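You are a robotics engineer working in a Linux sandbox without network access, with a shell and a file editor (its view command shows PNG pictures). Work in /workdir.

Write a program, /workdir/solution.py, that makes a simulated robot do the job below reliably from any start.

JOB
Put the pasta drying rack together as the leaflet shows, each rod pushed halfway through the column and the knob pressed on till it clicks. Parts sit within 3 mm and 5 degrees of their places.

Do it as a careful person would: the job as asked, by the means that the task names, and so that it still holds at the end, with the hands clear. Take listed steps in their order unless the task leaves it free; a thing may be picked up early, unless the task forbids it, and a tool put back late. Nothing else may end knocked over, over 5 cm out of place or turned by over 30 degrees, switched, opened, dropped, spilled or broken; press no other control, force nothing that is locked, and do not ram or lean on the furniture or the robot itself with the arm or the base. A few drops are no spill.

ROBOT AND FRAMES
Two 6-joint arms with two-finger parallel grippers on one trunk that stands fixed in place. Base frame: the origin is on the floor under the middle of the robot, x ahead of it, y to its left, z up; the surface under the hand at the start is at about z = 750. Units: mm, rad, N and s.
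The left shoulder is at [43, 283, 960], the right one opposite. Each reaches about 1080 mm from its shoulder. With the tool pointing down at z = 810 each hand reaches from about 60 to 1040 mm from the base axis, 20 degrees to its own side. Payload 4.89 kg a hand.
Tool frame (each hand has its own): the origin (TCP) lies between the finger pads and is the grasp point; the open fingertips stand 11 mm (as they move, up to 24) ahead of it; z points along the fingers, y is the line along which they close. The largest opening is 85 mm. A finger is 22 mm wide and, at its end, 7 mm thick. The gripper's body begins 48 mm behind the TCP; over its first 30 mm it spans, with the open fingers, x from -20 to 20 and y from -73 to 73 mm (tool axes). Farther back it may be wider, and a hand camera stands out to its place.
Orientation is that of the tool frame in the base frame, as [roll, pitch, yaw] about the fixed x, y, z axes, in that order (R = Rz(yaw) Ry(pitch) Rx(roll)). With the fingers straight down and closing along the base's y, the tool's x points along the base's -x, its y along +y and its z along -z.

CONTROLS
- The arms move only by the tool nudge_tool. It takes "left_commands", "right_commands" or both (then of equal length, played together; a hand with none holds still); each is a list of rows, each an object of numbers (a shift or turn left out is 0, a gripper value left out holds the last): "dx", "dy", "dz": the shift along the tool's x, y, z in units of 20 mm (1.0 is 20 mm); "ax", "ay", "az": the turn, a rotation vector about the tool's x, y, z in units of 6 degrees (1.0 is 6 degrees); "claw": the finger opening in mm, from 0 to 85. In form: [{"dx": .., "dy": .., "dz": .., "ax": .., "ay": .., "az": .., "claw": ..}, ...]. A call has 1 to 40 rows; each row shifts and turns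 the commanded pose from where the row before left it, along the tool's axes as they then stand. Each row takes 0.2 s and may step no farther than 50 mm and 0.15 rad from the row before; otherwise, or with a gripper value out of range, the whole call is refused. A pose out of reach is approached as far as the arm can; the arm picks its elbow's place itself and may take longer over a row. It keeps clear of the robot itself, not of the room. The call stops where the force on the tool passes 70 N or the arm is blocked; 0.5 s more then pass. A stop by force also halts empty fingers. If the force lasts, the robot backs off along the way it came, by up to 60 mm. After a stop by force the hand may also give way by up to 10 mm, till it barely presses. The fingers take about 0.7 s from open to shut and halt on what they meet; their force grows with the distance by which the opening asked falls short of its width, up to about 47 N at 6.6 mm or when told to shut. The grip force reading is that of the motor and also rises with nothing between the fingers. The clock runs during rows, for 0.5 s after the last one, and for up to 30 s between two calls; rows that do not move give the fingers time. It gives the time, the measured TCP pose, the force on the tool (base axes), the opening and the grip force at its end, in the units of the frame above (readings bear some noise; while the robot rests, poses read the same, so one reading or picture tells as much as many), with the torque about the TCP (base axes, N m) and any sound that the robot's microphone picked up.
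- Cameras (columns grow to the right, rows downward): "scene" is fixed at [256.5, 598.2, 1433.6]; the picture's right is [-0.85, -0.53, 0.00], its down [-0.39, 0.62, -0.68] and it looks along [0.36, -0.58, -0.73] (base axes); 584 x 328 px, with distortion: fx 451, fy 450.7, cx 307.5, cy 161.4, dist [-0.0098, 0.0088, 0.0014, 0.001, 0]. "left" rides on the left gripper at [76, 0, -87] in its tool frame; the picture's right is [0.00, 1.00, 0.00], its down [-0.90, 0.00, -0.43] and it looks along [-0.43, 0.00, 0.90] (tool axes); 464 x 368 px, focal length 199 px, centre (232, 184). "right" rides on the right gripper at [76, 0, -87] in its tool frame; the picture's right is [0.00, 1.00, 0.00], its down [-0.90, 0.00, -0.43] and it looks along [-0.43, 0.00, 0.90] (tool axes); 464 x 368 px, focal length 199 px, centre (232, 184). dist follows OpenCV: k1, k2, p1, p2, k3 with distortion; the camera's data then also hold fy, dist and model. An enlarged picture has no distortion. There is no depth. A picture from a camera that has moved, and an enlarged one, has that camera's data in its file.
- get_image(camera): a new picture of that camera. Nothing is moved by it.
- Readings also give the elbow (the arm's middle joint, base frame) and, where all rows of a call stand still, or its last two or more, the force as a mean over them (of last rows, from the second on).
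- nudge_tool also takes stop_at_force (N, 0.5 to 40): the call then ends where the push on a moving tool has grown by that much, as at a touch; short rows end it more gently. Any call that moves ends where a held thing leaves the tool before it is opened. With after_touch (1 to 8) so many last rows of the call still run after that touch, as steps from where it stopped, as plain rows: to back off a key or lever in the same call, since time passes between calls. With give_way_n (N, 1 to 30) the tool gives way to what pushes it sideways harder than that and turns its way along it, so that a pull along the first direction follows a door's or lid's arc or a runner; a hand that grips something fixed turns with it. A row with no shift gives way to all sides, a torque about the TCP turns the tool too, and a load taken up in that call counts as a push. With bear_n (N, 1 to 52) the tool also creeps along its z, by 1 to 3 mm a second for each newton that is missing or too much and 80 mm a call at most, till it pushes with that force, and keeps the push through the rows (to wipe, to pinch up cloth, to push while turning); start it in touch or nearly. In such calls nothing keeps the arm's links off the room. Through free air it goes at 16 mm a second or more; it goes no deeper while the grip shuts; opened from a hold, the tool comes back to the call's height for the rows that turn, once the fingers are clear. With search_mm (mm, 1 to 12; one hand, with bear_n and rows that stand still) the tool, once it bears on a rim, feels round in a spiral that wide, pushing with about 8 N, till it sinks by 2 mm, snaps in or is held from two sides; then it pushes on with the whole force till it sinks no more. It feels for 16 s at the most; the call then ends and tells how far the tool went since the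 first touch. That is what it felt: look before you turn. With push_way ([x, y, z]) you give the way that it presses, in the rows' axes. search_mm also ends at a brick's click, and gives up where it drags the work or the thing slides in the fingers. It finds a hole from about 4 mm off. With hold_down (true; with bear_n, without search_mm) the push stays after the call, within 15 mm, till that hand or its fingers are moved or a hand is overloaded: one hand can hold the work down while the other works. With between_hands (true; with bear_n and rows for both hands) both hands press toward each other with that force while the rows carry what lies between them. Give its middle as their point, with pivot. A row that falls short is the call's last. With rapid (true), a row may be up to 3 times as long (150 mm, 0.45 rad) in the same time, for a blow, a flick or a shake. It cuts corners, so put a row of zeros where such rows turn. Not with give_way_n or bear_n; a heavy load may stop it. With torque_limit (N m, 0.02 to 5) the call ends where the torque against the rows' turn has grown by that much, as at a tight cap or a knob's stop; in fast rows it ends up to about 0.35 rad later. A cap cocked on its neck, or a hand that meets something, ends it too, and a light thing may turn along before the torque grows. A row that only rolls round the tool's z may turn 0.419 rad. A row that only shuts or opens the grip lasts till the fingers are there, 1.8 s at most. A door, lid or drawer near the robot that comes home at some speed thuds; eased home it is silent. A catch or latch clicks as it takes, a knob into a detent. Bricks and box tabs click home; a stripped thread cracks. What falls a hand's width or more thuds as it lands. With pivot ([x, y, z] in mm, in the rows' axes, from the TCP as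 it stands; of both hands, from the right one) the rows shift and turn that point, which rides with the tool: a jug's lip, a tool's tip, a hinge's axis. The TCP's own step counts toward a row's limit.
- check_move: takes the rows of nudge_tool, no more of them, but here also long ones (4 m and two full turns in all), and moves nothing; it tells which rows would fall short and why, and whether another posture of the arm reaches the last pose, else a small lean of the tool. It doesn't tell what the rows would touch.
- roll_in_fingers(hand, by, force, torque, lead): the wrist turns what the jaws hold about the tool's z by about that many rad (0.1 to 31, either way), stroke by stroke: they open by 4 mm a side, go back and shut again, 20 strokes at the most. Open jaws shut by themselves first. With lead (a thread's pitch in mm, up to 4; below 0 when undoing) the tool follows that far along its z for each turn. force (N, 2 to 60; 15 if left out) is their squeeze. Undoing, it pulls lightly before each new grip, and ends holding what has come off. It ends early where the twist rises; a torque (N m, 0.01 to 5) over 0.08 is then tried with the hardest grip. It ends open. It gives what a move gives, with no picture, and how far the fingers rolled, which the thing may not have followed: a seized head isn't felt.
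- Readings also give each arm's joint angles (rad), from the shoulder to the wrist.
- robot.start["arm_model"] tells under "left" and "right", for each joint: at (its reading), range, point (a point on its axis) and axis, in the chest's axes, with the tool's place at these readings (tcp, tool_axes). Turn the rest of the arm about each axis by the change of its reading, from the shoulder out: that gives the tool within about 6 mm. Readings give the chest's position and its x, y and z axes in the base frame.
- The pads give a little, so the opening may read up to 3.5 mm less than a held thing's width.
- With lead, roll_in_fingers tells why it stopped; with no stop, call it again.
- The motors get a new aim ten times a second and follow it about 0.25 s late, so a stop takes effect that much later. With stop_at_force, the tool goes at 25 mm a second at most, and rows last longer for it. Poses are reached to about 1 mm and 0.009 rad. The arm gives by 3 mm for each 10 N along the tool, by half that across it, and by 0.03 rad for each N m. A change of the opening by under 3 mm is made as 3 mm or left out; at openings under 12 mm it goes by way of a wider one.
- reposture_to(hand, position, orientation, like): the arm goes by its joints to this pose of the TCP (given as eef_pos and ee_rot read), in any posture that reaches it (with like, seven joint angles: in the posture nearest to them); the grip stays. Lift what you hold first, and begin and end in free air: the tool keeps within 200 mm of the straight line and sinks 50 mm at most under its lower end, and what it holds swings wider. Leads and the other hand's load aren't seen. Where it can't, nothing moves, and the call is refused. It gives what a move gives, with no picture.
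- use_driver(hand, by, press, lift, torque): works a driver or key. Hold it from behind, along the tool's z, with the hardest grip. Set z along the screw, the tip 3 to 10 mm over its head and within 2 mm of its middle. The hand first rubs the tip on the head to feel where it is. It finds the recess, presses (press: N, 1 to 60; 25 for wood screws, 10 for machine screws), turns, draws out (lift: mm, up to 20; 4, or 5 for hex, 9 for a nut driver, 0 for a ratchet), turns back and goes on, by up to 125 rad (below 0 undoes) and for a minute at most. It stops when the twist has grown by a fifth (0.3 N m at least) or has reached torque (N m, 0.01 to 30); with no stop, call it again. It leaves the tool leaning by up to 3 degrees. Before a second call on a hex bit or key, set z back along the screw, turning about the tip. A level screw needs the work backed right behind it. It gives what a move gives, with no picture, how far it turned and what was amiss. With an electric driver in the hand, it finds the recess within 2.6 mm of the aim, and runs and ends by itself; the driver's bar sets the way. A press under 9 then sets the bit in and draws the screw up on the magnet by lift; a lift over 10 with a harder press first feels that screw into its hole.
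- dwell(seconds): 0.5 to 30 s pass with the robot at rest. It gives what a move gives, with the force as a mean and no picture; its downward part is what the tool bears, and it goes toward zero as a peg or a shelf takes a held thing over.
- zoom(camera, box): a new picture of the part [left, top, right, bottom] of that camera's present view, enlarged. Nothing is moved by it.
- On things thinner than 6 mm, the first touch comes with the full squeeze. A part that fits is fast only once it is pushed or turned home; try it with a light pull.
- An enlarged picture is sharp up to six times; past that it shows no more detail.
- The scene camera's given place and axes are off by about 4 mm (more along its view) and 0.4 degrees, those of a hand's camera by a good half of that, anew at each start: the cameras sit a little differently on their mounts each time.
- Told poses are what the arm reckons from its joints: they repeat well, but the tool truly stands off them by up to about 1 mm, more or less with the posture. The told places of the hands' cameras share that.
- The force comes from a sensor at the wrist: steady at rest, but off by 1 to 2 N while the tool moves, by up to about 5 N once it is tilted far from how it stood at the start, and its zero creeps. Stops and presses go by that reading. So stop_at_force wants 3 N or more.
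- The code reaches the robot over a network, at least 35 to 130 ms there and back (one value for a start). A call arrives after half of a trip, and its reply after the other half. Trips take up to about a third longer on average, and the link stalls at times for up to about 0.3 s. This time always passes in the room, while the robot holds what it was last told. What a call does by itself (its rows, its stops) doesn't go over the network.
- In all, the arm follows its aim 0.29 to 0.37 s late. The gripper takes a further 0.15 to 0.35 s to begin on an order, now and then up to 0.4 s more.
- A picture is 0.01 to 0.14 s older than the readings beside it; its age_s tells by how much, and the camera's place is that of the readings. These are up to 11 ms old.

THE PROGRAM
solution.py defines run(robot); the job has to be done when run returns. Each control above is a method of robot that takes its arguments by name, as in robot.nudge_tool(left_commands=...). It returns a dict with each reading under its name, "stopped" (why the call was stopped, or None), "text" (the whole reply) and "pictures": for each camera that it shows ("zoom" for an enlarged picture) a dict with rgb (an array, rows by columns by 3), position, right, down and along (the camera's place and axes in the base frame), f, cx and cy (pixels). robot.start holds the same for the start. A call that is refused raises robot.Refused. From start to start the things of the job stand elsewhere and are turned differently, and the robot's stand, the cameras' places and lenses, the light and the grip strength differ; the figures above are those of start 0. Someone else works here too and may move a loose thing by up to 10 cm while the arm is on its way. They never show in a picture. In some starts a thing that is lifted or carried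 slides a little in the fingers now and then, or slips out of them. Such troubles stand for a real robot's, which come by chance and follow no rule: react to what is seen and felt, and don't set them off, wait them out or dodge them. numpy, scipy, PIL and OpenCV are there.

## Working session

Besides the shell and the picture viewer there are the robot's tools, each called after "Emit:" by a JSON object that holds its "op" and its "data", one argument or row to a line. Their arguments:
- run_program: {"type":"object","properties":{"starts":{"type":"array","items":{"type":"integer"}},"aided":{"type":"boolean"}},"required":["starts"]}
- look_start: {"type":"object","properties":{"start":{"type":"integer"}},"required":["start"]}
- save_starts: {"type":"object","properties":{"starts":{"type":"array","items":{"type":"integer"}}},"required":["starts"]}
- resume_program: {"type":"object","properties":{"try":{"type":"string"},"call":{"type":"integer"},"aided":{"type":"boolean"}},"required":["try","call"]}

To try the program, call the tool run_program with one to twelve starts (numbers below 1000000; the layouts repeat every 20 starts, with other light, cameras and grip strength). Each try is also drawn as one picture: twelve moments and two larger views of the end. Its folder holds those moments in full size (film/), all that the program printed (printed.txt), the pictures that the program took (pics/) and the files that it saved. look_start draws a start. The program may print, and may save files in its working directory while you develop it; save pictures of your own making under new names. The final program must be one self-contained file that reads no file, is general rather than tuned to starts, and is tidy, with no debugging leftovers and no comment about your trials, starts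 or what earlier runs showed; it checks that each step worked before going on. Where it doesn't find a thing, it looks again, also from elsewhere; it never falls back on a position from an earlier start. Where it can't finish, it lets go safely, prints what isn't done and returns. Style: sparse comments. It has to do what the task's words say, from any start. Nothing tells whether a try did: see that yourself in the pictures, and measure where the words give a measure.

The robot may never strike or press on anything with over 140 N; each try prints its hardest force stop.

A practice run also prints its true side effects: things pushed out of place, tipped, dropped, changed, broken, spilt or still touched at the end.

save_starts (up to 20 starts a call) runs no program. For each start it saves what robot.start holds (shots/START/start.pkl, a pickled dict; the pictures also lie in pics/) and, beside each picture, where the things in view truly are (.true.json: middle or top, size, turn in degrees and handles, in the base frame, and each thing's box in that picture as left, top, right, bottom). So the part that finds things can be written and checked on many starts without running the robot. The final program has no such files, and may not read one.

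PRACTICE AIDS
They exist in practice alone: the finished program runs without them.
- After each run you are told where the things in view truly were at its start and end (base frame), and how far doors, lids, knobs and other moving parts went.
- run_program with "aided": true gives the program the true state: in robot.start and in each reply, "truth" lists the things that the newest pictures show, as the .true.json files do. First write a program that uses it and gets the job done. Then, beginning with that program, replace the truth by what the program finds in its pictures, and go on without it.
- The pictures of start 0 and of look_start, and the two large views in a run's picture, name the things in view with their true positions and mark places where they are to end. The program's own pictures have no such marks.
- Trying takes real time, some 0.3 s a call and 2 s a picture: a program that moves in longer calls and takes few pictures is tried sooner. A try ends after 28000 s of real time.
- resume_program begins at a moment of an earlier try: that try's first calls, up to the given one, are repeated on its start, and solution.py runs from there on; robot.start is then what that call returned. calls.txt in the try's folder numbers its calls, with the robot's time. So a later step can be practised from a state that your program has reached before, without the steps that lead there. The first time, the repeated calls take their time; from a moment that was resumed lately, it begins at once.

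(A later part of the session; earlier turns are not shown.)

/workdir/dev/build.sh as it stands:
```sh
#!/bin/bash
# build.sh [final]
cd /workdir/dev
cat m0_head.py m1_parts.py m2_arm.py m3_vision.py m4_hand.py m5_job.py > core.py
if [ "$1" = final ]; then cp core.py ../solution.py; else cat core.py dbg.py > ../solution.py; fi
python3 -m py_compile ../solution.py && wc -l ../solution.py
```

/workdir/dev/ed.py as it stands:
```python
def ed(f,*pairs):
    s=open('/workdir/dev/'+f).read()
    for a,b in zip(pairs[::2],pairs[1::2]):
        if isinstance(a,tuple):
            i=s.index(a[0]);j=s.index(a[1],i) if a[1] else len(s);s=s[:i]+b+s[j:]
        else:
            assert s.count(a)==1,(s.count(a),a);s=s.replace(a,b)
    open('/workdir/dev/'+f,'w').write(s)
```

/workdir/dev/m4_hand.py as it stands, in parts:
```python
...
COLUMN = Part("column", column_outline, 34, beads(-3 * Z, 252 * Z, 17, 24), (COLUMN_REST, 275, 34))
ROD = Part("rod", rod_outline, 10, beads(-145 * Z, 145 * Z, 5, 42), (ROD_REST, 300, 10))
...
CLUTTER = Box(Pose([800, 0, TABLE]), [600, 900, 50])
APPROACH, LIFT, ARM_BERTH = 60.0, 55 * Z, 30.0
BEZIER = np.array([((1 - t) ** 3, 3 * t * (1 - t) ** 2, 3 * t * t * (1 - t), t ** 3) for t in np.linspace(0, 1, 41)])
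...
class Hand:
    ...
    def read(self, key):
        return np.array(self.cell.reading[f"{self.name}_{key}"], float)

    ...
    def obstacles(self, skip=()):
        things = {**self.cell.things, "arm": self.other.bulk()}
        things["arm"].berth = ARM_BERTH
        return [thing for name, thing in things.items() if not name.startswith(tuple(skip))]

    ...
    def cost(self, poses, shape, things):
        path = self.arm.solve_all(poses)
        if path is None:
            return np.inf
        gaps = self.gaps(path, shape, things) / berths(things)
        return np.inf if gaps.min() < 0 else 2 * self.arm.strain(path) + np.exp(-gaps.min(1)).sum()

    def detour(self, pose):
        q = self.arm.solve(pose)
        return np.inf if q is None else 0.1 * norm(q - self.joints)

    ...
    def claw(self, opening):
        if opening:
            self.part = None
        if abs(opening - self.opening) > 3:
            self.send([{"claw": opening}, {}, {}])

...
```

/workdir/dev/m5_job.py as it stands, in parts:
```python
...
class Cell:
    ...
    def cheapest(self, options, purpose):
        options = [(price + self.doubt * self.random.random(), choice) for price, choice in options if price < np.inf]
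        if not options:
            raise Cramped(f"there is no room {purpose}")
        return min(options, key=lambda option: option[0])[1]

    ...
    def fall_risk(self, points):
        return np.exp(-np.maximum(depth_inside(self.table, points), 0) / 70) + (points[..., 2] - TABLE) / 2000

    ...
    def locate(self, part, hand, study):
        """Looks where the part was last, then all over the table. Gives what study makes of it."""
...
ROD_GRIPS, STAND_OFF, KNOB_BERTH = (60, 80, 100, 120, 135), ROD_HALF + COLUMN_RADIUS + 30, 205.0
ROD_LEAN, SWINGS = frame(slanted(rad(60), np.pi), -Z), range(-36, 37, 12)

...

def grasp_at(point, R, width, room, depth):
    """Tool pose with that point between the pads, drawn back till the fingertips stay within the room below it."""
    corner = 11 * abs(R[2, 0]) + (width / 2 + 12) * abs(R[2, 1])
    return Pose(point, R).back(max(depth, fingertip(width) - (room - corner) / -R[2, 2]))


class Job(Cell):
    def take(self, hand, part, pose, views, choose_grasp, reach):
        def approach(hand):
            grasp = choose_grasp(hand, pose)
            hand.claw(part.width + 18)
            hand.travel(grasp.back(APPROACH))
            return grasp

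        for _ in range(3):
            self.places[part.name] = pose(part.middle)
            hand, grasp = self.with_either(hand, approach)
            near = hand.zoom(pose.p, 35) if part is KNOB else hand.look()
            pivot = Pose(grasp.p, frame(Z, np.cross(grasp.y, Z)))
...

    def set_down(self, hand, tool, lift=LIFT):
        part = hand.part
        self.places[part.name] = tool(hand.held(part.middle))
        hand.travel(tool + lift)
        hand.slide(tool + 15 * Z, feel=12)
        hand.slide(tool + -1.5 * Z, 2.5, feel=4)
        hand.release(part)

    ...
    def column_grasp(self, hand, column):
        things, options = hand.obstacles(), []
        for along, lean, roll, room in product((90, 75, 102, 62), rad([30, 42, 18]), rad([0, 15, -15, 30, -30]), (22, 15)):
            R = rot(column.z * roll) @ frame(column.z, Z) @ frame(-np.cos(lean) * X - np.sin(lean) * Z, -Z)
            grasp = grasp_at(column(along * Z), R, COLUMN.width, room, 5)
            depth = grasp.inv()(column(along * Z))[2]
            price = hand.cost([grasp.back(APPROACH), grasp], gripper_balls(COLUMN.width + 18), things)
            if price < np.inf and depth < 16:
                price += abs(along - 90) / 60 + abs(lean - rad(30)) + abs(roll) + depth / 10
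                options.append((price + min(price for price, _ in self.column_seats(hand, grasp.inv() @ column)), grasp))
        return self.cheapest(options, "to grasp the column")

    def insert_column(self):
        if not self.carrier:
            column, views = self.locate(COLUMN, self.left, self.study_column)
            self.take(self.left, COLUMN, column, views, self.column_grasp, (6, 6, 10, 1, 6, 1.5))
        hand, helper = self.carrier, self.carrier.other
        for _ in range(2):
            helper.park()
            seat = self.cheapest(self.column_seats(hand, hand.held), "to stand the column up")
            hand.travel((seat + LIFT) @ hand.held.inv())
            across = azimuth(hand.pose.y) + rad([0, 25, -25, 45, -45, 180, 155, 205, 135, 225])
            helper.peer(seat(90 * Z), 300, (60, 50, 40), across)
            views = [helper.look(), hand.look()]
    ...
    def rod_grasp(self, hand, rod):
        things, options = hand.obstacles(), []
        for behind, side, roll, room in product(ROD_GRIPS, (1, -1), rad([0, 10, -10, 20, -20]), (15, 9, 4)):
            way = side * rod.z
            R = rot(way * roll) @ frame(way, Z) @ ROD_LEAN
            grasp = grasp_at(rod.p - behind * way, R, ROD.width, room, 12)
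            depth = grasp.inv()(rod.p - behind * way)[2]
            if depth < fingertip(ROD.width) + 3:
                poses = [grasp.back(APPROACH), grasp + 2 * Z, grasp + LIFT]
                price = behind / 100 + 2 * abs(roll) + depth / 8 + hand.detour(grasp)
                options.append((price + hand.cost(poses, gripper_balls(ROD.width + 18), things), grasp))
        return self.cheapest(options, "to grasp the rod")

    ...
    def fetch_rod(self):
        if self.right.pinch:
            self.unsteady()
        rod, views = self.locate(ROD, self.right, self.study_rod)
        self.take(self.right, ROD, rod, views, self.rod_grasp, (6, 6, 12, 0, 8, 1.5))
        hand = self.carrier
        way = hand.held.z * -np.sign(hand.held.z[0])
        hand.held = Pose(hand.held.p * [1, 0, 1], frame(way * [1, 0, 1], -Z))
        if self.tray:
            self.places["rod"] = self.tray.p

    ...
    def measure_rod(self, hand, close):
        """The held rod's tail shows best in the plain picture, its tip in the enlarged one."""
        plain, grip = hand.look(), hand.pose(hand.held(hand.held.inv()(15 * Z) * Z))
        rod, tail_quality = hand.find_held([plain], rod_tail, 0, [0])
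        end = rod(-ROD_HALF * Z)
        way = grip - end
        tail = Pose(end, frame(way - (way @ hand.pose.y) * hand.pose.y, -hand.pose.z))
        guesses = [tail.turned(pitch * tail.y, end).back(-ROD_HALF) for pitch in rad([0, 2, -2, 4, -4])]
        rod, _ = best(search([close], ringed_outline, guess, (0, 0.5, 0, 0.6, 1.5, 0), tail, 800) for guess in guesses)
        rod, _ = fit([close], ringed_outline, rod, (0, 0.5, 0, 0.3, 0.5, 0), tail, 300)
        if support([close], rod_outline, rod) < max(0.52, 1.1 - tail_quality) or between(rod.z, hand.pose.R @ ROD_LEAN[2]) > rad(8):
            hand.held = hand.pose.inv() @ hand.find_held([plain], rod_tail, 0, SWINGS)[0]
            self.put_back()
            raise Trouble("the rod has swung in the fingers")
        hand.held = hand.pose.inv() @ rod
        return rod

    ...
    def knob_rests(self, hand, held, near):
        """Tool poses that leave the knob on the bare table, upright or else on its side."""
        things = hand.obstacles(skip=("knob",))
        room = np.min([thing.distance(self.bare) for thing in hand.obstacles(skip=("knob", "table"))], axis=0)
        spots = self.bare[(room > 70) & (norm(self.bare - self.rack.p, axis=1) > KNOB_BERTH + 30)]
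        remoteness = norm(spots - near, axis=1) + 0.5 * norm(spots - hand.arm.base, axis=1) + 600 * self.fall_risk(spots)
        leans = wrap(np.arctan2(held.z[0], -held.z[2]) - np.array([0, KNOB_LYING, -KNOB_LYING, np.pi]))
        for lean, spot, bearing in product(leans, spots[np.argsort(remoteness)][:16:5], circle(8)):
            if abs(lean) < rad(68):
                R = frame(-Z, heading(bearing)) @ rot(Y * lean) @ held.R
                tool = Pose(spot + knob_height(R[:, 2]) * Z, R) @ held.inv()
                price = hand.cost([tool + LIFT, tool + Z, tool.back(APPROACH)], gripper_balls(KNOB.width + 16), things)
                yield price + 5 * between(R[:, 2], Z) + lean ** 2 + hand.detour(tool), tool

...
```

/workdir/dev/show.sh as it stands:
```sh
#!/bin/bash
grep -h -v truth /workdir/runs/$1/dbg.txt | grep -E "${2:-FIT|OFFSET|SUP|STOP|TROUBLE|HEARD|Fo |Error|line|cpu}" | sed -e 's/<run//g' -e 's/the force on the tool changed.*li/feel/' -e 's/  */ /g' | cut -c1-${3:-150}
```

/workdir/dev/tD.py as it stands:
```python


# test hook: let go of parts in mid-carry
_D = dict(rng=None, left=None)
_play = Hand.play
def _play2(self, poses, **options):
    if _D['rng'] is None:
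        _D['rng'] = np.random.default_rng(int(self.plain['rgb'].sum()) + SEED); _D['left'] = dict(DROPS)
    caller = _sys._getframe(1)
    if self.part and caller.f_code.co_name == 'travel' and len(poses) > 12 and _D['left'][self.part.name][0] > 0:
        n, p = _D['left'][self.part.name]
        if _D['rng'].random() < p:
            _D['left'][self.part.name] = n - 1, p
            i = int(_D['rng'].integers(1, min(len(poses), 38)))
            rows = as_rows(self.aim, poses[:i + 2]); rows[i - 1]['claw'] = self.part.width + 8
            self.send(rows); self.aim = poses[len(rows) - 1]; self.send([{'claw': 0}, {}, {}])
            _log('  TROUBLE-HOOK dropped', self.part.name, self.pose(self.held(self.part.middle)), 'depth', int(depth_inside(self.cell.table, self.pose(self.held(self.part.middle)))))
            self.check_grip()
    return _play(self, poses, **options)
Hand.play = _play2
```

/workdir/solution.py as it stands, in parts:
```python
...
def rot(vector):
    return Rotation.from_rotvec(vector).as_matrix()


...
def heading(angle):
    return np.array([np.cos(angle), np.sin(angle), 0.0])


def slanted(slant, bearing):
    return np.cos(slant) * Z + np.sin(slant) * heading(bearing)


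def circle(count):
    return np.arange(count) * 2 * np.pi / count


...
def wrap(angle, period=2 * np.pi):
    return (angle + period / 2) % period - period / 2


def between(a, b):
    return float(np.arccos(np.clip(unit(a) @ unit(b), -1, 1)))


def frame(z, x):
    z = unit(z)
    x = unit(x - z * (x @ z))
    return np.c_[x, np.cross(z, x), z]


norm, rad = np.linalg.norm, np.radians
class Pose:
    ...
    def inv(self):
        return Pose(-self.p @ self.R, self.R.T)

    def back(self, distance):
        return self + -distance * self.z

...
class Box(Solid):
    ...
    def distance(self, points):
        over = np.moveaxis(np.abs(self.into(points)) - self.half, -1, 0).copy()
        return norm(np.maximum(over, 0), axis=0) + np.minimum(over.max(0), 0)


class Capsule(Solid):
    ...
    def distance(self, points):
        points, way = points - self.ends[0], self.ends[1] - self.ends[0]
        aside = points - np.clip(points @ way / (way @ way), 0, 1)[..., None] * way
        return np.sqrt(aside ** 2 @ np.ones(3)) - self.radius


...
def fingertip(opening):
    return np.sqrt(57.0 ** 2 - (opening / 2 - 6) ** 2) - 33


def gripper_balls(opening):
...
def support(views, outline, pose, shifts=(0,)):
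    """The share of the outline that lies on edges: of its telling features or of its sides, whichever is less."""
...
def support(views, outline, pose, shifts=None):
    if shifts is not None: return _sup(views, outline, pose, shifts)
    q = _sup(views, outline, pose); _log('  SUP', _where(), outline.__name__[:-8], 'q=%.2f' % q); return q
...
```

Emit:
{"op": "run_program", "data": {
  "starts": [3,5,6,8],
  "aided": true
}}

```text
start 3: the program ran to its end; ended at 1777 s after 909 calls; force stops 0; side effects: drier rod1 on the floor; picture: runs/020_start3/film.png
truly, at the start (base frame, mm): pasta rack foot middle [469.0, 187.0, 762.0], turned 79.0 degrees; rack column middle [526.0, 380.0, 783.0], turned -96.0 degrees; drying rod middle [576.0, -94.0, 775.0], turned -13.0 degrees; drying rod middle [568.0, -133.0, 775.0], turned -13.0 degrees; drying rod middle [559.0, -172.0, 775.0], turned -13.0 degrees; drying rod middle [550.0, -211.0, 775.0], turned -13.0 degrees; drying rod middle [542.0, -250.0, 775.0], turned -13.0 degrees; drying rod middle [533.0, -289.0, 775.0], turned -13.0 degrees; rack knob middle [419.0, 450.0, 774.0], turned 35.0 degrees; rod board middle [555.0, -192.0, 763.0], turned -103.0 degrees; column board middle [529.0, 397.0, 762.0], turned -96.0 degrees; pasta rack leaflet middle [871.0, 101.0, 883.0], turned -91.0 degrees
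truly, at the end (base frame, mm): pasta rack foot middle [468.0, 186.0, 762.0], turned 79.0 degrees; rack column middle [468.0, 187.0, 898.0], turned -100.0 degrees; drying rod middle [266.0, 213.0, 5.0], turned 175.0 degrees; drying rod middle [468.0, 187.0, 913.0], turned 6.0 degrees; drying rod middle [468.0, 186.0, 933.0], turned 36.0 degrees; drying rod middle [468.0, 186.0, 953.0], turned 65.0 degrees; drying rod middle [468.0, 186.0, 973.0], turned 95.0 degrees; drying rod middle [469.0, 186.0, 993.0], turned 125.0 degrees; rack knob middle [419.0, 450.0, 774.0], turned 35.0 degrees; column board middle [529.0, 398.0, 762.0], turned -96.0 degrees; rod board middle [555.0, -192.0, 763.0], turned -103.0 degrees
Not done: rod 6, the knob, the last check of the rods (the rod is nowhere to be seen).

start 5: the program ran to its end; ended at 192 s after 76 calls; force stops 0; side effects: none; picture: runs/020_start5/film.png
truly, at the start (base frame, mm): pasta rack foot middle [647.0, -9.0, 762.0], turned -26.0 degrees; rack column middle [728.0, 262.0, 783.0], turned -92.0 degrees; drying rod middle [715.0, -210.0, 775.0], turned 2.0 degrees; drying rod middle [716.0, -250.0, 775.0], turned 2.0 degrees; drying rod middle [718.0, -290.0, 775.0], turned 2.0 degrees; drying rod middle [720.0, -330.0, 775.0], turned 2.0 degrees; drying rod middle [722.0, -370.0, 775.0], turned 2.0 degrees; drying rod middle [723.0, -410.0, 775.0], turned 2.0 degrees; rack knob middle [645.0, 323.0, 774.0], turned -117.0 degrees; rod board middle [719.0, -310.0, 763.0], turned -88.0 degrees; column board middle [729.0, 279.0, 762.0], turned -92.0 degrees
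truly, at the end (base frame, mm): pasta rack foot middle [647.0, -9.0, 762.0], turned -26.0 degrees; rack column middle [743.0, 75.0, 767.0], turned 71.0 degrees; drying rod middle [715.0, -210.0, 775.0], turned 2.0 degrees; drying rod middle [716.0, -250.0, 775.0], turned 2.0 degrees; drying rod middle [718.0, -290.0, 775.0], turned 2.0 degrees; drying rod middle [720.0, -330.0, 775.0], turned 2.0 degrees; drying rod middle [722.0, -370.0, 775.0], turned 2.0 degrees; drying rod middle [723.0, -410.0, 775.0], turned 2.0 degrees; rack knob middle [645.0, 323.0, 774.0], turned -117.0 degrees; rod board middle [719.0, -310.0, 763.0], turned -88.0 degrees
Not done: the column, readying the knob, rod 1, rod 2, rod 3, rod 4, rod 5, rod 6, the knob, the last check of the rods (there is no room to grasp the column).

start 6: the program ran to its end; ended at 965 s after 424 calls; force stops 0; side effects: none; picture: runs/020_start6/film.png
truly, at the start (base frame, mm): pasta rack foot middle [619.0, 27.0, 762.0], turned -3.0 degrees; rack column middle [572.0, 257.0, 783.0], turned -89.0 degrees; drying rod middle [560.0, -154.0, 775.0], turned 4.0 degrees; drying rod middle [563.0, -194.0, 775.0], turned 4.0 degrees; drying rod middle [565.0, -234.0, 775.0], turned 4.0 degrees; drying rod middle [568.0, -273.0, 775.0], turned 4.0 degrees; drying rod middle [571.0, -313.0, 775.0], turned 4.0 degrees; drying rod middle [573.0, -353.0, 775.0], turned 4.0 degrees; rack knob middle [489.0, 329.0, 774.0], turned 59.0 degrees; rod board middle [567.0, -254.0, 763.0], turned -86.0 degrees; pasta rack leaflet middle [880.0, -86.0, 883.0], turned -90.0 degrees; column board middle [572.0, 274.0, 762.0], turned -89.0 degrees
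truly, at the end (base frame, mm): pasta rack foot middle [619.0, 27.0, 762.0], turned -3.0 degrees; rack column middle [619.0, 27.0, 898.0], turned 175.0 degrees; drying rod middle [619.0, 27.0, 913.0], turned 101.0 degrees; drying rod middle [620.0, 27.0, 933.0], turned 130.0 degrees; drying rod middle [619.0, 27.0, 953.0], turned -19.0 degrees; drying rod middle [619.0, 28.0, 973.0], turned 11.0 degrees; drying rod middle [618.0, 27.0, 993.0], turned 42.0 degrees; drying rod middle [619.0, 27.0, 1013.0], turned 71.0 degrees; rack knob middle [619.0, 27.0, 1051.0], turned -39.0 degrees; column board middle [572.0, 274.0, 762.0], turned -89.0 degrees; rod board middle [567.0, -254.0, 763.0], turned -86.0 degrees

start 8: the program ran to its end; ended at 665 s after 299 calls; force stops 0; side effects: none; picture: runs/020_start8/film.png
truly, at the start (base frame, mm): pasta rack foot middle [713.0, 31.0, 762.0], turned 136.0 degrees; rack column middle [746.0, 271.0, 783.0], turned -79.0 degrees; drying rod middle [726.0, -187.0, 775.0], turned 8.0 degrees; drying rod middle [732.0, -227.0, 775.0], turned 8.0 degrees; drying rod middle [737.0, -266.0, 775.0], turned 8.0 degrees; drying rod middle [743.0, -306.0, 775.0], turned 8.0 degrees; drying rod middle [749.0, -346.0, 775.0], turned 8.0 degrees; drying rod middle [754.0, -385.0, 775.0], turned 8.0 degrees; rack knob middle [754.0, 329.0, 774.0], turned -161.0 degrees; column board middle [743.0, 287.0, 762.0], turned -79.0 degrees; rod board middle [740.0, -287.0, 763.0], turned -82.0 degrees
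truly, at the end (base frame, mm): pasta rack foot middle [713.0, 32.0, 762.0], turned 136.0 degrees; rack column middle [713.0, 31.0, 898.0], turned -44.0 degrees; drying rod middle [713.0, 31.0, 913.0], turned 61.0 degrees; drying rod middle [713.0, 31.0, 933.0], turned 90.0 degrees; drying rod middle [714.0, 30.0, 953.0], turned 120.0 degrees; drying rod middle [714.0, 31.0, 973.0], turned -29.0 degrees; drying rod middle [712.0, 31.0, 993.0], turned 1.0 degrees; drying rod middle [712.0, 31.0, 1013.0], turned 31.0 degrees; rack knob middle [713.0, 31.0, 1051.0], turned 172.0 degrees
```

```bash
cd /workdir/dev; for s in 3 5 6 8; do echo == $s; ./show.sh 020_start$s 'TROUBLE|HEARD|cpu|CRASH' 170 | uniq -c | head -30; done; ./show.sh 020_start5 '.' 170 | sed -n 30,75p
```

```text
== 3
      1  TROUBLE-HOOK dropped column [468.6 186.7 953.2] depth 96
      1  TROUBLE ('a part has shifted in the fingers',) measure_held<insert_column<stand_column
      1  TROUBLE-HOOK dropped rod [271.4 174.1 908. ] depth -100
      1  TROUBLE ('the rod has slipped out of the fingers',) check_grip<travel<insert_rod
      1 201 t=354 R travel<peer<locate n=9 [566.2, -212.2, 1096.8] F [-0.4, -0.8, -0.6] w 85.2 HEARD thud, thud
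      3  TROUBLE ('the rod is nowhere to be seen',) locate<fetch_rod<insert_rod
      1  TROUBLE ('there is no room to look from',) cheapest<peer<settle_height
      5  TROUBLE ('the rod is nowhere to be seen',) locate<fetch_rod<insert_rod
      1 cpu 237 calls 909 pics 484
== 5
      1  TROUBLE-HOOK dropped column [753.3 186.4 902.1] depth 280
      1  TROUBLE ('the column has slipped out of the fingers',) check_grip<travel<insert_column
     21  TROUBLE ('there is no room to grasp the column',) cheapest<column_grasp<approach
      1 cpu 35 calls 76 pics 39
== 6
      1  TROUBLE-HOOK dropped column [595.1 198.8 903.1] depth 225
      1  TROUBLE ('the column has slipped out of the fingers',) check_grip<travel<insert_column
      1 242 t=566 L travel<mount_knob<fit_knob n=12 [597.6, 230.7, 1040.9] F [0.8, 1.1, 0.3] w 40.1 HEARD thud
      1  TROUBLE-HOOK dropped knob [ 598.7 230.4 1030.9] depth 228
      1  TROUBLE ('the knob has slipped out of the fingers',) check_grip<travel<mount_knob
      1  TROUBLE ('the knob does not stay upright',) ready_knob<mount_knob<fit_knob
      1 415 t=939 L slide<mount_knob<fit_knob n=16 [619.1, 27.6, 1062.4] F [-0.1, 1.6, -0.4] w 31.6 STOP stopped in row 13 (left hand): the force on the tool changed by as much a
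      1 cpu 81 calls 424 pics 115
== 8
      1  TROUBLE-HOOK dropped column [736.3 60.5 985.4] depth 214
      1  TROUBLE ('the column has slipped out of the fingers',) check_grip<travel<insert_column
      1  TROUBLE-HOOK dropped rod [ 818.9 -166.7 897.7] depth 296
      1  TROUBLE ('the rod has slipped out of the fingers',) check_grip<travel<insert_rod
      1 269 t=594 L travel<mount_knob<fit_knob n=7 [785.2, 266.8, 943.6] F [-0.3, 0.8, 0.1] w 39.5 HEARD thud
      1  TROUBLE-HOOK dropped knob [785.3 267.9 933.5] depth 263
      1  TROUBLE ('the knob has slipped out of the fingers',) check_grip<travel<mount_knob
      1 290 t=638 L slide<press_home<mount_knob n=4 [713.9, 31.5, 1063.1] F [-0.6, 2.8, 14.7] w 31.7 HEARD snap
      1 cpu 52 calls 299 pics 86
19 t=39 L slide<take<insert_column n=4 [715.9, 262.9, 821.7] F [-0.6, -1.1, 0.4] w 52.4 
20 t=42 L slide<take<insert_column n=11 [694.3, 263.3, 787.3] F [-0.2, -1.3, 0.0] w 52.4 
21 t=44 L claw<take<insert_column n=3 [694.2, 263.3, 787.3] F [-0.8, -1.0, 0.1] w 33.2 
22 t=46 L slide<take<insert_column n=9 [694.9, 263.2, 842.2] F [-0.9, -1.3, -2.9] w 33.2 
23 t=49 L travel<insert_column<stand_column n=6 [720.3, 190.7, 901.1] F [-1.2, -1.1, -0.7] w 42.0 
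24 t=51 L travel<insert_column<stand_column n=3 [720.3, 190.8, 900.9] F [-1.1, -0.8, -0.8] w 0.0 
 TROUBLE-HOOK dropped column [753.3 186.4 902.1] depth 280
 TROUBLE ('the column has slipped out of the fingers',) check_grip<travel<insert_column
25 t=56 L travel<peer<locate n=20 [753.7, 245.6, 1096.1] F [-1.0, -0.5, -0.8] w 0.0 
26 t=58 L claw<peer<locate n=3 [753.8, 245.6, 1096.0] F [-1.0, -0.4, -0.6] w 85.2 
 SPOT 27 column [(0.78, 739, 83, 159)]
 FIT 9 study_column<locate<insert_column shaft q=0.48 d [-0.2 -1.2 -9.8 2.4 0. 0. ] at [867.1 38.8 782.8] z [-0.948, 0.319, 0.0]
 FIT 10 study_column<locate<insert_column shaft q=0.55 d [-8.8 -3.9 -3. 2.4 0. 0. ] at [622.9 118.4 774.2] z [0.948, -0.319, -0.0]
29 t=62 L travel<peer<settle_height n=11 [785.6, 281.9, 972.9] F [-3.9, 0.3, -2.0] w 85.2 
 FIT 11 settle_height<study_column<locate shaft q=0.70 d [-6.9 -0.2 3.8 -0.1 -0.5 -0. ] at [626.1 116.2 768.4] z [0.946, -0.323, -0.008]
 FIT 12 study_column<locate<insert_column column q=0.79 d [ 0. 0. 0.3 -0. -0. 0.2] at [626.2 116.2 768.4] z [0.946, -0.323, -0.008]
 FIT 13 study_column<locate<insert_column column q=0.23 d [ 0.1 0. -0.1 0. 0. -0.8] at [872.4 32.3 766.4] z [-0.946, 0.323, 0.008]
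 SPOT 27 knob [(0.57, 645, 320, 0)]
 TROUBLE ('there is no room to grasp the column',) cheapest<column_grasp<approach
 TROUBLE ('there is no room to grasp the column',) cheapest<column_grasp<approach
31 t=70 L travel<park<take n=21 [481.1, 480.3, 1080.2] F [0.3, -0.5, -0.3] w 85.2 
 TROUBLE ('there is no room to grasp the column',) cheapest<column_grasp<approach
32 t=75 L travel<peer<locate n=19 [744.6, 135.7, 1095.8] F [-0.8, 0.3, -0.4] w 85.2 
 SPOT 33 column [(0.71, 741, 81, 160)]
 FIT 14 study_column<locate<insert_column shaft q=0.43 d [-0.3 -4.6 -9.7 0.5 0. 0. ] at [867.2 34.6 782.7] z [-0.948, 0.317, 0.0]
 FIT 15 study_column<locate<insert_column shaft q=0.62 d [-7.7 -4.7 -2.1 0.4 0. 0. ] at [622.9 116.4 775.3] z [0.948, -0.318, -0.0]
35 t=79 L travel<peer<settle_height n=14 [654.2, 5.7, 1039.3] F [0.6, 1.2, 0.9] w 85.2 
 FIT 16 settle_height<study_column<locate shaft q=0.83 d [-8.3 0.3 2.4 0.1 -0.3 0. ] at [625.1 115.1 767.7] z [0.948, -0.317, -0.005]
 FIT 17 study_column<locate<insert_column column q=0.83 d [-0. -0. -0.1 0. -0. 0.2] at [625.2 115.1 767.7] z [0.948, -0.317, -0.005]
 FIT 18 study_column<locate<insert_column column q=0.22 d [ 0. -0. 0.2 -0. 0. -0.3] at [871.8 32.5 766.4] z [-0.948, 0.317, 0.005]
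 SPOT 33 knob [(0.64, 645, 320, 0)]
 TROUBLE ('there is no room to grasp the column',) cheapest<column_grasp<approach
 TROUBLE ('there is no room to grasp the column',) cheapest<column_grasp<approach
37 t=87 L travel<park<take n=21 [480.8, 479.9, 1080.0] F [0.2, -0.6, -0.5] w 85.2 
 TROUBLE ('there is no room to grasp the column',) cheapest<column_grasp<approach
38 t=92 L travel<peer<locate n=25 [605.8, -51.4, 975.7] F [0.4, 1.0, 0.3] w 85.2 
 SPOT 39 foot [(0.92, 646, -10, 64), (0.76, 642, -11, 154), (0.45, 640, -36, 77), (0.42, 652, -2, 48), (0.4, 691, -24, 167), (0.39, 650, 16, 81), (0.38, 688, -42, 138)]
 FIT 19 study_foot<locate<find_rack foot q=1.00 d [ 2.8 -0.2 0. -0. -0. -0.2] at [647.5 -8.2 774. ] z [-0.0, -0.0, 1.0]
41 t=96 L travel<peer<locate n=10 [701.6, 33.3, 1095.2] F [0.0, -0.2, -0.1] w 85.2 
 SPOT 42 column [(0.66, 739, 82, 160)]
 FIT 20 study_column<locate<insert_column shaft q=0.51 d [-16.1 -4.6 -16.1 0.3 -0. -0. ] at [871.7 32.6 766.9] z [-0.947, 0.321, -0.0]
 FIT 21 study_column<locate<insert_column shaft q=0.77 d [-16.4 -4.6 -6. 0.3 0. 0. ] at [625.4 116. 766.6] z [0.947, -0.321, -0.0]
44 t=100 L travel<peer<settle_height n=11 [753.1, 198.9, 1025.5] F [-2.4, -0.5, -1.6] w 85.2 
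 FIT 22 settle_height<study_column<locate shaft q=0.73 d [ 0.3 -0.1 -0.2 -0. -0.1 -0. ] at [625.2 116.2 767. ] z [0.947, -0.321, -0.001]
 FIT 23 study_column<locate<insert_column column q=0.82 d [ 0. -0.1 -0.2 0. -0. -0.8] at [625.1 116.3 767.1] z [0.947, -0.321, -0.001]
 FIT 24 study_column<locate<insert_column column q=0.18 d [ 0. -0. 0.1 0. -0. -0. ] at [871.6 32.7 766.7] z [-0.947, 0.321, 0.001]
```

View /workdir/runs/020_start5/film.png

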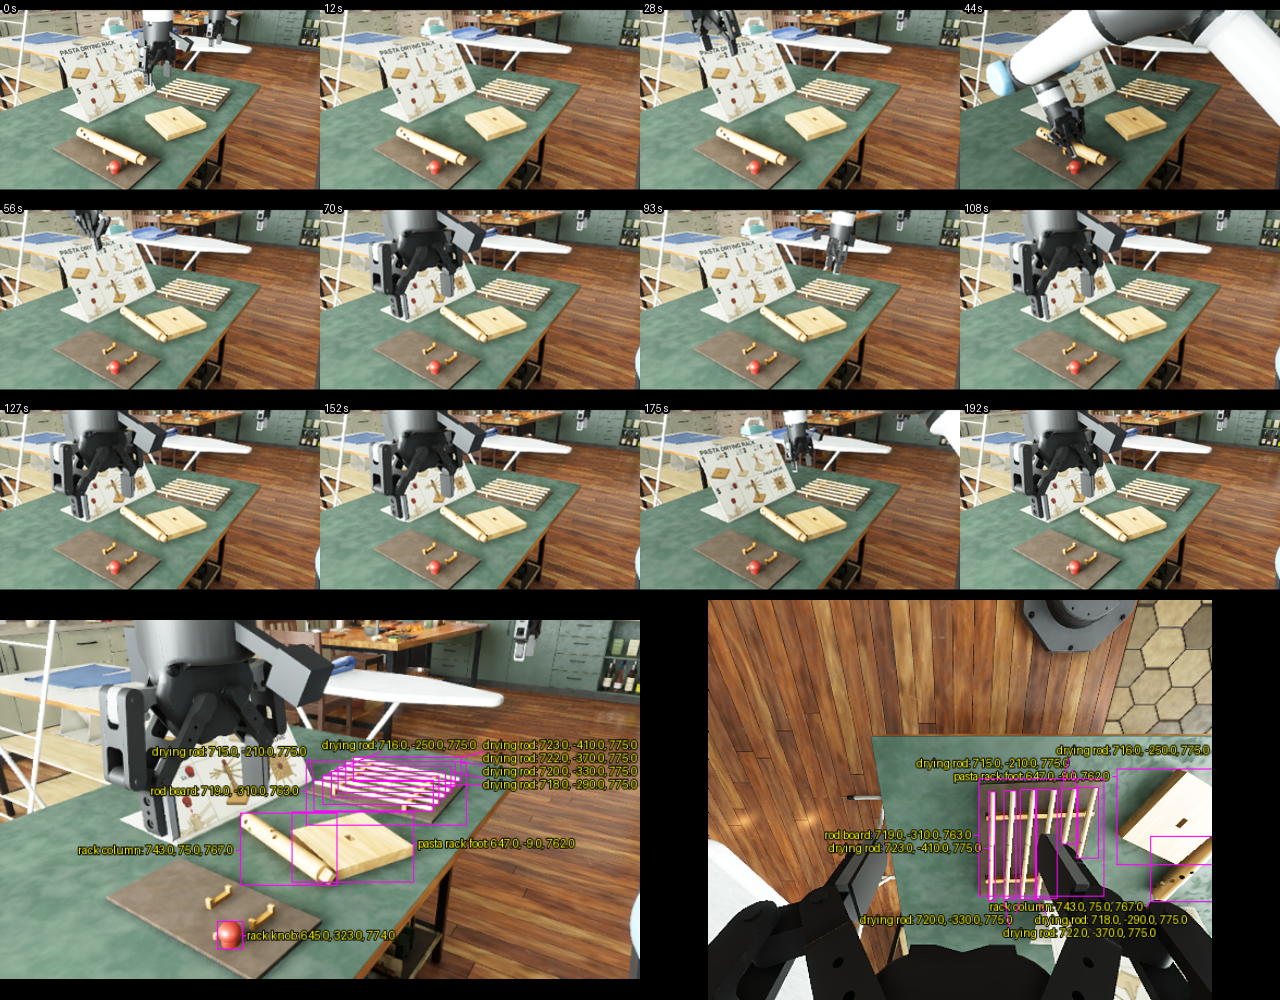

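```bash
cd /workdir/dev; cat p2.py; ./show.sh 020_start6 '.' 170 | sed -n '/dropped knob/,$p' | grep -E 'study_knob|take<|TROUBLE|STOP|press|HEARD' | grep -v 'slide<take\|SUP\|claw' | cut -c1-170 | head -70;  grep -h '^41[4-9] ' ../runs/020_start6/dbg.txt
```

```text
from mock import *
from multiprocessing import Pool
EDGE=[365,365,425,318,370,470,315,470,420,465,425,420,372,360,470,420,370,355,465,362]
def one(a):
    s,seed=a
    rg=np.random.default_rng(seed*100+s)
    L=layout(s);m=Mock(s);job=Job(m);f=L['pasta rack foot'][0];lf=L.get('pasta rack leaflet',[dict(centre=[f['centre'][0]+290,f['centre'][1]],yaw=-90)])[0]
    leaflet_into(job,lf['centre'],rad(lf['yaw']+90));e=EDGE[s]
    job.table=cv2.convexHull(np.float32([(e,-620),(e,680),(e+850,680),(e+850,-620)]))[:,0].astype(float)
    b=L['rod board'][0];job.place_tray(Pose([*b['centre'][:2],TABLE],rot(Z*rad(b['yaw']+90))))
    job.rack=Pose([*f['centre'][:2],774.],rot(Z*(rad(f['yaw'])+(seed%2)*np.pi/2)));job.note_fitted('column',COLUMN,Pose())
    def steady(holder,pinch):
        job.unsteady();holder.claw(50);holder.travel((job.rack@pinch).back(60));holder.slide(job.rack@pinch);holder.pinch=pinch
    job.steady=steady;h=job.right;o='';t=time.process_time();h.park()
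    rods=sorted([job.tray@Pose([0,y,25],frame(X,Z)) for y in range(-100,101,40)],key=lambda r:norm(r.p-job.rack.p))
    for k in range(6):
        try:
            st='look';h.peer(job.tray.p+25*Z,420);st='grasp';g=job.rod_grasp(h,rods[k]);h.claw(28);h.travel(g.back(60));h.slide(g);h.claw(10);h.slide(g+LIFT)
            held=g.inv()@rods[k];h.part=ROD;h.held=Pose(held.p,frame(held.z*-np.sign(held.z[0]),-Z))
            st='push';hole=job.with_pinch(h,job.rod_pushes(h,k),k);st='carry'
            goal=(job.rack@hole).back(STAND_OFF)@h.held.inv();path,cr=h.route(goal)
            c=np.array([P(h.held.p) for P in h.arm.poses(path)]);d=depth_inside(job.table,c)
            o+=' [%3d %3d/%3d z%d b%d]'%(np.degrees(azimuth(-(job.rack@hole).z))%360,d[-1],d.min(),c[:,2].max()-c[-1,2],h.held.inv()(12*Z)[2]*-1+.5)
            h.travel(goal);h.slide(job.rack@hole@h.held.inv());job.note_fitted(f'rod {k+1}',ROD,HOLES[k]);h.release(ROD)
            st='inspect';hl=job.rack@HOLES[k];h.peer(hl([-21*Z,21*Z]),330,(55,45,35),azimuth(hl.z)+rad([70,90,110,250,270,290]))
        except Trouble as e: o+=' FAIL(%s %s)'%(st,e);h.part=None;job.note_fitted(f'rod {k+1}',ROD,HOLES[k])
    return '%2d %d %s %.0fs rows %d'%(s,seed,o,time.process_time()-t,m.rows)
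with Pool() as P:
    for r in P.map(one,[(s,0) for s in range(20)]): print(r)
 TROUBLE-HOOK dropped knob [ 598.7 230.4 1030.9] depth 228
 TROUBLE ('the knob has slipped out of the fingers',) check_grip<travel<mount_knob
250 t=581 L travel<peer<study_knob n=15 [855.6, 259.0, 908.8] F [0.6, -0.4, -0.9] w 85.3 
 FIT 83 study_knob<locate<ready_knob knob q=0.73 d [ 0.1 -0.4 -0.4 -0. 0. 0.3] at [854.8 204.3 766.5] z [-0.211, -0.962, 0.174]
 FIT 84 take<ready_knob<mount_knob knob q=0.80 d [ 0.1 -0.3 -0.2 -0. -0. -0.3] at [854.5 204.3 766.2] z [-0.216, -0.961, 0.174]
269 t=621 L travel<peer<study_knob n=15 [863.1, 322.3, 908.0] F [1.5, 0.0, -0.6] w 84.7 
 FIT 89 study_knob<locate<ready_knob knob q=0.81 d [ 0.2 -0.3 -0.4 -0. -0. 0.4] at [864. 269.5 766.3] z [0.038, -0.984, 0.174]
 FIT 90 take<ready_knob<mount_knob knob q=0.87 d [ 0. -0.1 -0.1 -0. -0. -0.1] at [863.9 269.5 766.2] z [0.036, -0.984, 0.174]
288 t=661 L travel<peer<study_knob n=15 [856.5, 322.5, 908.5] F [1.0, -0.4, -0.9] w 84.7 
 FIT 95 study_knob<locate<ready_knob knob q=0.73 d [ 0.1 -0.4 -0.5 -0. 0. 0.2] at [856.8 269.3 766.2] z [-0.041, -0.984, 0.174]
 FIT 96 take<ready_knob<mount_knob knob q=0.78 d [-0.2 0.2 0. 0. -0. -0. ] at [857. 269.4 766.3] z [-0.042, -0.984, 0.174]
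307 t=701 L travel<peer<study_knob n=15 [863.1, 352.8, 906.5] F [1.3, -0.2, -1.6] w 84.7 
 FIT 101 study_knob<locate<ready_knob knob q=0.81 d [ 0.2 -0.1 -0.3 -0. -0. 0.6] at [863.9 297.7 766.5] z [0.04, -0.984, 0.174]
 FIT 102 take<ready_knob<mount_knob knob q=0.87 d [ 0.1 -0.2 -0.5 -0. -0. 0. ] at [863.8 297.6 766. ] z [0.04, -0.984, 0.174]
326 t=741 L travel<peer<study_knob n=15 [856.7, 355.0, 907.2] F [0.8, 0.0, -1.1] w 84.7 
 FIT 107 study_knob<locate<ready_knob knob q=0.73 d [ 0. -0.1 -0.2 -0. 0. 0.3] at [856.8 300.8 766.2] z [-0.042, -0.984, 0.174]
 FIT 108 take<ready_knob<mount_knob knob q=0.78 d [-0.2 0.3 -0.2 0. -0. -0.1] at [857.1 301. 766. ] z [-0.043, -0.984, 0.174]
345 t=782 L travel<peer<study_knob n=15 [864.5, 351.1, 907.1] F [-0.1, 0.4, -1.5] w 84.7 
 FIT 113 study_knob<locate<ready_knob knob q=0.80 d [ 0. -0. -0.2 -0. -0. 0.1] at [864.5 298.4 766.7] z [0.051, -0.984, 0.174]
 FIT 114 take<ready_knob<mount_knob knob q=0.86 d [-0.1 0.2 -0.5 0. -0. 0.1] at [864.7 298.5 766.2] z [0.052, -0.983, 0.174]
 TROUBLE ('the knob does not stay upright',) ready_knob<mount_knob<fit_knob
364 t=822 L travel<peer<study_knob n=15 [855.3, 364.9, 919.9] F [0.5, -0.9, -0.6] w 85.3 
 FIT 119 study_knob<locate<ready_knob knob q=0.72 d [ 0.2 -0.5 -0.6 -0. 0. 0.3] at [855.6 298.9 766.6] z [-0.052, -0.983, 0.174]
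 FIT 120 take<ready_knob<mount_knob knob q=0.79 d [-0.2 0.1 -0.3 0. -0. -0.1] at [855.6 299.1 766.2] z [-0.053, -0.983, 0.174]
383 t=863 L travel<peer<study_knob n=14 [757.6, 329.1, 894.5] F [0.0, 1.0, -1.8] w 84.7 
 FIT 125 study_knob<locate<ready_knob knob q=0.65 d [-0.1 0.1 0.2 0. 0. -0.1] at [862.9 327.5 767.1] z [0.057, -0.983, 0.174]
 FIT 126 take<ready_knob<mount_knob knob q=0.64 d [ 0.2 0.5 -0.4 0. 0. -0.4] at [863.5 327.3 766.6] z [0.05, -0.984, 0.174]
402 t=909 L travel<peer<study_knob n=14 [760.2, 404.2, 911.3] F [0.5, -0.2, -1.6] w 84.7 
 FIT 131 study_knob<locate<ready_knob knob q=0.98 d [ 0.2 0.2 0.1 -0. -0. -0. ] at [830.3 361.2 769.6] z [-0.0, 0.0, 1.0]
 FIT 132 take<mount_knob<fit_knob knob q=0.98 d [-0.1 0.2 -0. -0. -0. -0. ] at [830.5 361.2 769.6] z [0.0, 0.0, 1.0]
415 t=939 L slide<mount_knob<fit_knob n=16 [619.1, 27.6, 1062.4] F [-0.1, 1.6, -0.4] w 31.6 STOP stopped in row 13 (left hand): the force on the tool changed by as much a
416 t=941 L slide<press_home<mount_knob n=3 [619.2, 27.5, 1062.4] F [-0.1, 1.5, -1.3] w 31.6 
414 t=936 L slide<bring<mount_knob n=3 [619.0, 27.2, 1074.9] F [0.6, 0.1, 0.1] w 31.6   
415 t=939 L slide<mount_knob<fit_knob n=16 [619.1, 27.6, 1062.4] F [-0.1, 1.6, -0.4] w 31.6  STOP stopped in row 13 (left hand): the force on the tool changed by as much as was asked; the commanded pose now l HEARD snap
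416 t=941 L slide<press_home<mount_knob n=3 [619.2, 27.5, 1062.4] F [-0.1, 1.5, -1.3] w 31.6   
417 t=942 L claw<release<mount_knob n=3 [619.3, 27.5, 1062.6] F [0.3, 1.2, 0.2] w 50.0   
418 t=945 L slide<release<mount_knob n=7 [618.7, 29.8, 1122.4] F [0.2, 0.0, -0.7] w 50.0   
419 t=949 L travel<park<mount_knob n=20 [480.0, 479.1, 1081.5] F [0.3, 0.5, 0.8] w 50.0   
```

```bash
cd /workdir/dev; timeout 570 python3 p2.py 2>&1 | sed 's/ b[0-9]*\]/]/g'
```

```text
 0 0  [271 272/210 z5] [301 370/210 z11] [150  96/ 96 z0] [181  72/ 68 z0] [210 100/100 z6] [241 173/173 z0] 17s rows 868
 1 0  [196   5/  5 z0] [226  58/ 58 z0] [255 147/147 z0] [286 249/225 z0] [316 336/234 z0] [166   3/  3 z19] 19s rows 968
 2 0  [163  84/ 84 z0] [192  81/ 81 z0] [222 128/128 z0] [253 215/186 z0] [283 317/146 z0] [313 407/106 z0] 22s rows 865
 3 0  [183 -45/-45 z0] [213 -12/-12 z0] [244  64/ 64 z0] [274 164/164 z0] [304 261/223 z0] [334 328/214 z0] 17s rows 1014
 4 0  [260 159/159 z0] [290 261/254 z0] [320 344/255 z0] [170   0/  0 z37] [199   8/  8 z0] [230  67/ 67 z0] 19s rows 884
 5 0  [259 139/139 z4] [289 241/241 z0] [319 325/243 z0] [169 -16/-16 z6] [198  -9/ -9 z1] [229  47/ 47 z0] 22s rows 911
 6 0  [282 344/245 z15] [131 172/154 z38] [161 116/116 z0] [192 111/111 z0] [221 157/157 z0] [252 243/243 z0] 22s rows 865
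 7 0  [245  76/ 76 z0] [275 177/177 z1] [305 272/230 z0] [155 -18/-18 z26] [184 -36/-36 z3] [215  -1/ -1 z0] 22s rows 902
 8 0  [241 197/197 z0] [271 296/296 z0] [301 394/317 z2] [151 120/111 z0] [181  96/ 96 z0] [211 124/124 z4] 18s rows 898
 9 0  [215  72/ 72 z0] [244 150/150 z1] [275 251/237 z0] [305 346/220 z0] [154  55/ 55 z0] [185  37/ 37 z14] 21s rows 884
10 0  [178  99/ 99 z0] [208 122/122 z0] [238 191/183 z0] [268 289/184 z0] [298 388/185 z0] [148 128/ 96 z48] 21s rows 877
11 0  [137 171/169 z20] [167 124/124 z0] [196 127/127 z0] [227 181/181 z0] [257 271/229 z0] [287 373/189 z0] 20s rows 913
12 0  [264 275/210 z5] [294 371/208 z0] [143 136/126 z0] [174 100/100 z0] [203 116/116 z0] [234 180/180 z0] 18s rows 888
13 0  [248 132/132 z2] [278 233/233 z4] [308 327/230 z0] [158  23/ 23 z0] [188  10/ 10 z0] [218  50/ 50 z0] 18s rows 877
14 0  [162  12/ 12 z0] [191   7/  7 z0] [221  53/ 53 z0] [252 139/139 z0] [282 240/202 z0] [312 331/164 z0] 19s rows 898
15 0  [262 258/258 z0] [292 359/303 z0] [141 130/113 z0] [172  90/ 90 z0] [201 103/103 z15] [232 164/164 z3] 18s rows 886
16 0  [264 166/165 z0] [294 267/209 z0] [324 346/203 z4] [174  -8/ -8 z0] [203   7/  7 z2] [234  71/ 71 z2] 18s rows 884
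17 0  [182  14/ 14 z0] [212  43/ 43 z1] [241 118/118 z0] [272 217/203 z0] [302 315/199 z0] [332 384/188 z0] 20s rows 925
18 0  [212 139/139 z0] [243 215/215 z0] [273 315/252 z0] [303 412/251 z0] [153 129/106 z12] [183 108/108 z0] 17s rows 967
19 0  [313 334/161 z14] [163  11/ 11 z18] [192   8/  8 z0] [223  55/ 55 z9] [252 142/142 z0] [283 244/123 z0] 17s rows 999
```

```bash
cd /workdir/dev; python3 - <<'EOF'
from ed import ed
ed('m5_job.py',
'''    def take(self, hand, part, pose, views, choose_grasp, reach):
        def approach(hand):
            grasp = choose_grasp(hand, pose)
            hand.claw(part.width + 18)''','''    def take(self, hand, part, pose, views, choose_grasp, reach, spare=SPARE):
        def approach(hand):
            grasp = choose_grasp(hand, pose)
            hand.claw(part.width + spare)''',
'    def set_down(self, hand, tool, lift=LIFT):','''    def fetch(self, hand, part, study, choose_grasp, reach):
        """Picks up a rod or the column. One that lies too awkwardly for that is laid out in the open instead."""
        pose, views = self.locate(part, hand, study)
        try:
            self.take(hand, part, pose, views, choose_grasp, reach)
        except Cramped:
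            self.take(hand, part, pose, views, partial(self.any_grasp, part), reach, SPARE / 2)
            self.lay_out(self.carrier)
            raise

    def any_grasp(self, part, hand, pose):
        things, shape, options = hand.obstacles(), gripper_balls(part.width + SPARE / 2), []
        alongs = np.linspace(-0.45, 0.45, 9) * part.bar[1]
        for along, side, lean, roll in product(alongs, (1, -1), rad([0, 25, -25, 50, -50]), rad([0, 20, -20])):
            point = pose(part.middle + along * Z)
            grasp = grasp_at(point, astride(side * pose.z, lean, roll), part.width, part.width / 2 - 1, 9)
            if grasp.inv()(point)[2] < fingertip(part.width) + 1:
                price = hand.cost([grasp.back(APPROACH), grasp + 2 * Z, grasp + LIFT], shape, things)
                options.append((price + hand.detour(grasp) + abs(along) / 50 + abs(lean) + 2 * abs(roll), grasp))
        return self.cheapest(options, f"to grasp the {part.name}")

    def roomy_spots(self, hand, near, things):
        room = np.min([thing.distance(self.bare) for thing in things if thing is not self.things["table"]], axis=0)
        price = (norm(self.bare - near, axis=1) + np.abs(norm(self.bare - hand.arm.base, axis=1) - 600)
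                 + 600 * self.fall_risk(self.bare) - 4 * np.minimum(room, 150))
        usable = (room > 70) & (norm(self.bare - self.rack.p, axis=1) > KNOB_BERTH + 30)
        return self.bare[usable][np.argsort(price[usable])][:16:5]

    def lay_out(self, hand):
        part, things, options = hand.part, hand.obstacles(), []
        pose = hand.pose @ hand.held
        grip = Pose(pose(part.middle), frame(pose.z, Z)).inv() @ hand.pose
        for spot, bearing in product(self.roomy_spots(hand, pose.p, things), circle(12)):
            tool = Pose(spot + part.width / 2 * Z, frame(heading(bearing), Z)) @ grip
            price = hand.cost([tool + LIFT, tool + 4 * Z, tool.back(APPROACH)], hand.shape(), things)
            options.append((price + hand.detour(tool) + abs(wrap(bearing)), tool))
        self.set_down(hand, self.cheapest(options, f"to lay the {part.name} down"))
        self.dropped.add(part)

    def set_down(self, hand, tool, lift=LIFT):''',
'def grasp_at(','''def astride(way, lean, roll):
    """Tool axes for a grasp across something that lies along that way, with the wrist leaning that way."""
    return frame(way, Z) @ rot(Z * roll) @ frame(-np.cos(lean) * X - np.sin(lean) * Z, -Z)


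def grasp_at(''',
'''            R = rot(column.z * roll) @ frame(column.z, Z) @ frame(-np.cos(lean) * X - np.sin(lean) * Z, -Z)
            grasp = grasp_at(column(along * Z), R, COLUMN.width, room, 5)''','''            grasp = grasp_at(column(along * Z), astride(column.z, lean, roll), COLUMN.width, room, 5)''',
'''            column, views = self.locate(COLUMN, self.left, self.study_column)
            self.take(self.left, COLUMN, column, views, self.column_grasp, (6, 6, 10, 1, 6, 1.5))''','''            self.fetch(self.left, COLUMN, self.study_column, self.column_grasp, (6, 6, 10, 1, 6, 1.5))''',
'''            way = side * rod.z
            R = rot(way * roll) @ frame(way, Z) @ ROD_LEAN
            grasp = grasp_at(rod.p - behind * way, R, ROD.width, room, 12)
            depth = grasp.inv()(rod.p - behind * way)[2]''','''            point = rod(-side * behind * Z)
            grasp = grasp_at(point, astride(side * rod.z, -ROD_LEAN, roll), ROD.width, room, 12)
            depth = grasp.inv()(point)[2]''',
'ROD_LEAN, SWINGS = frame(slanted(rad(60), np.pi), -Z), range(-36, 37, 12)','ROD_LEAN, SWINGS = rad(30), range(-36, 37, 12)',
'''        if support([close], rod_outline, rod) < max(0.52, 1.1 - tail_quality) or between(rod.z, hand.pose.R @ ROD_LEAN[2]) > rad(8):''',
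'''        swing = np.arcsin(rod.z @ hand.pose.z) - ROD_LEAN
        if support([close], rod_outline, rod) < max(0.52, 1.1 - tail_quality) or abs(swing) > rad(8):''',
'''        rod, views = self.locate(ROD, self.right, self.study_rod)
        self.take(self.right, ROD, rod, views, self.rod_grasp, (6, 6, 12, 0, 8, 1.5))''','''        self.fetch(self.right, ROD, self.study_rod, self.rod_grasp, (6, 6, 12, 0, 8, 1.5))''',
('        room = np.min([thing.distance(self.bare) for thing in hand.obstacles(skip=("knob", "table"))]','        leans = wrap('),'',
'spots[np.argsort(remoteness)][:16:5]','self.roomy_spots(hand, near, things)')
s=open('m5_job.py').read().replace('.width + 18','.width + SPARE').replace('.width + 16','.width + SPARE');open('m5_job.py','w').write(s)
ed('m4_hand.py','APPROACH, LIFT, ARM_BERTH = 60.0, 55 * Z, 30.0','APPROACH, LIFT, SPARE, ARM_BERTH = 60.0, 55 * Z, 18.0, 30.0','part.width + 18','part.width + SPARE')
EOF
grep -n "except Cramped" -B3 -A6 m5_job.py | head -30; ./build.sh; python3 lint.py | tail; (printf '\nSEED, DROPS = 1, dict(column=(1, .9), rod=(1, .15), knob=(1, .3))\n'; cat tD.py) >> ../solution.py
```

```text
320-        pose, views = self.locate(part, hand, study)
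321-        try:
322-            self.take(hand, part, pose, views, choose_grasp, reach)
323:        except Cramped:
324-            self.take(hand, part, pose, views, partial(self.any_grasp, part), reach, SPARE / 2)
325-            self.lay_out(self.carrier)
326-            raise
327-
328-    def any_grasp(self, part, hand, pose):
329-        things, shape, options = hand.obstacles(), gripper_balls(part.width + SPARE / 2), []
1929 ../solution.py
unused find_bars scan
unused find_bars low
unused find_bars high
unused route swerve
unused peer sights
unused survey top
unused study_foot wood
unused study_knob sight
unused turning_grasp wanted
longest line 136
```

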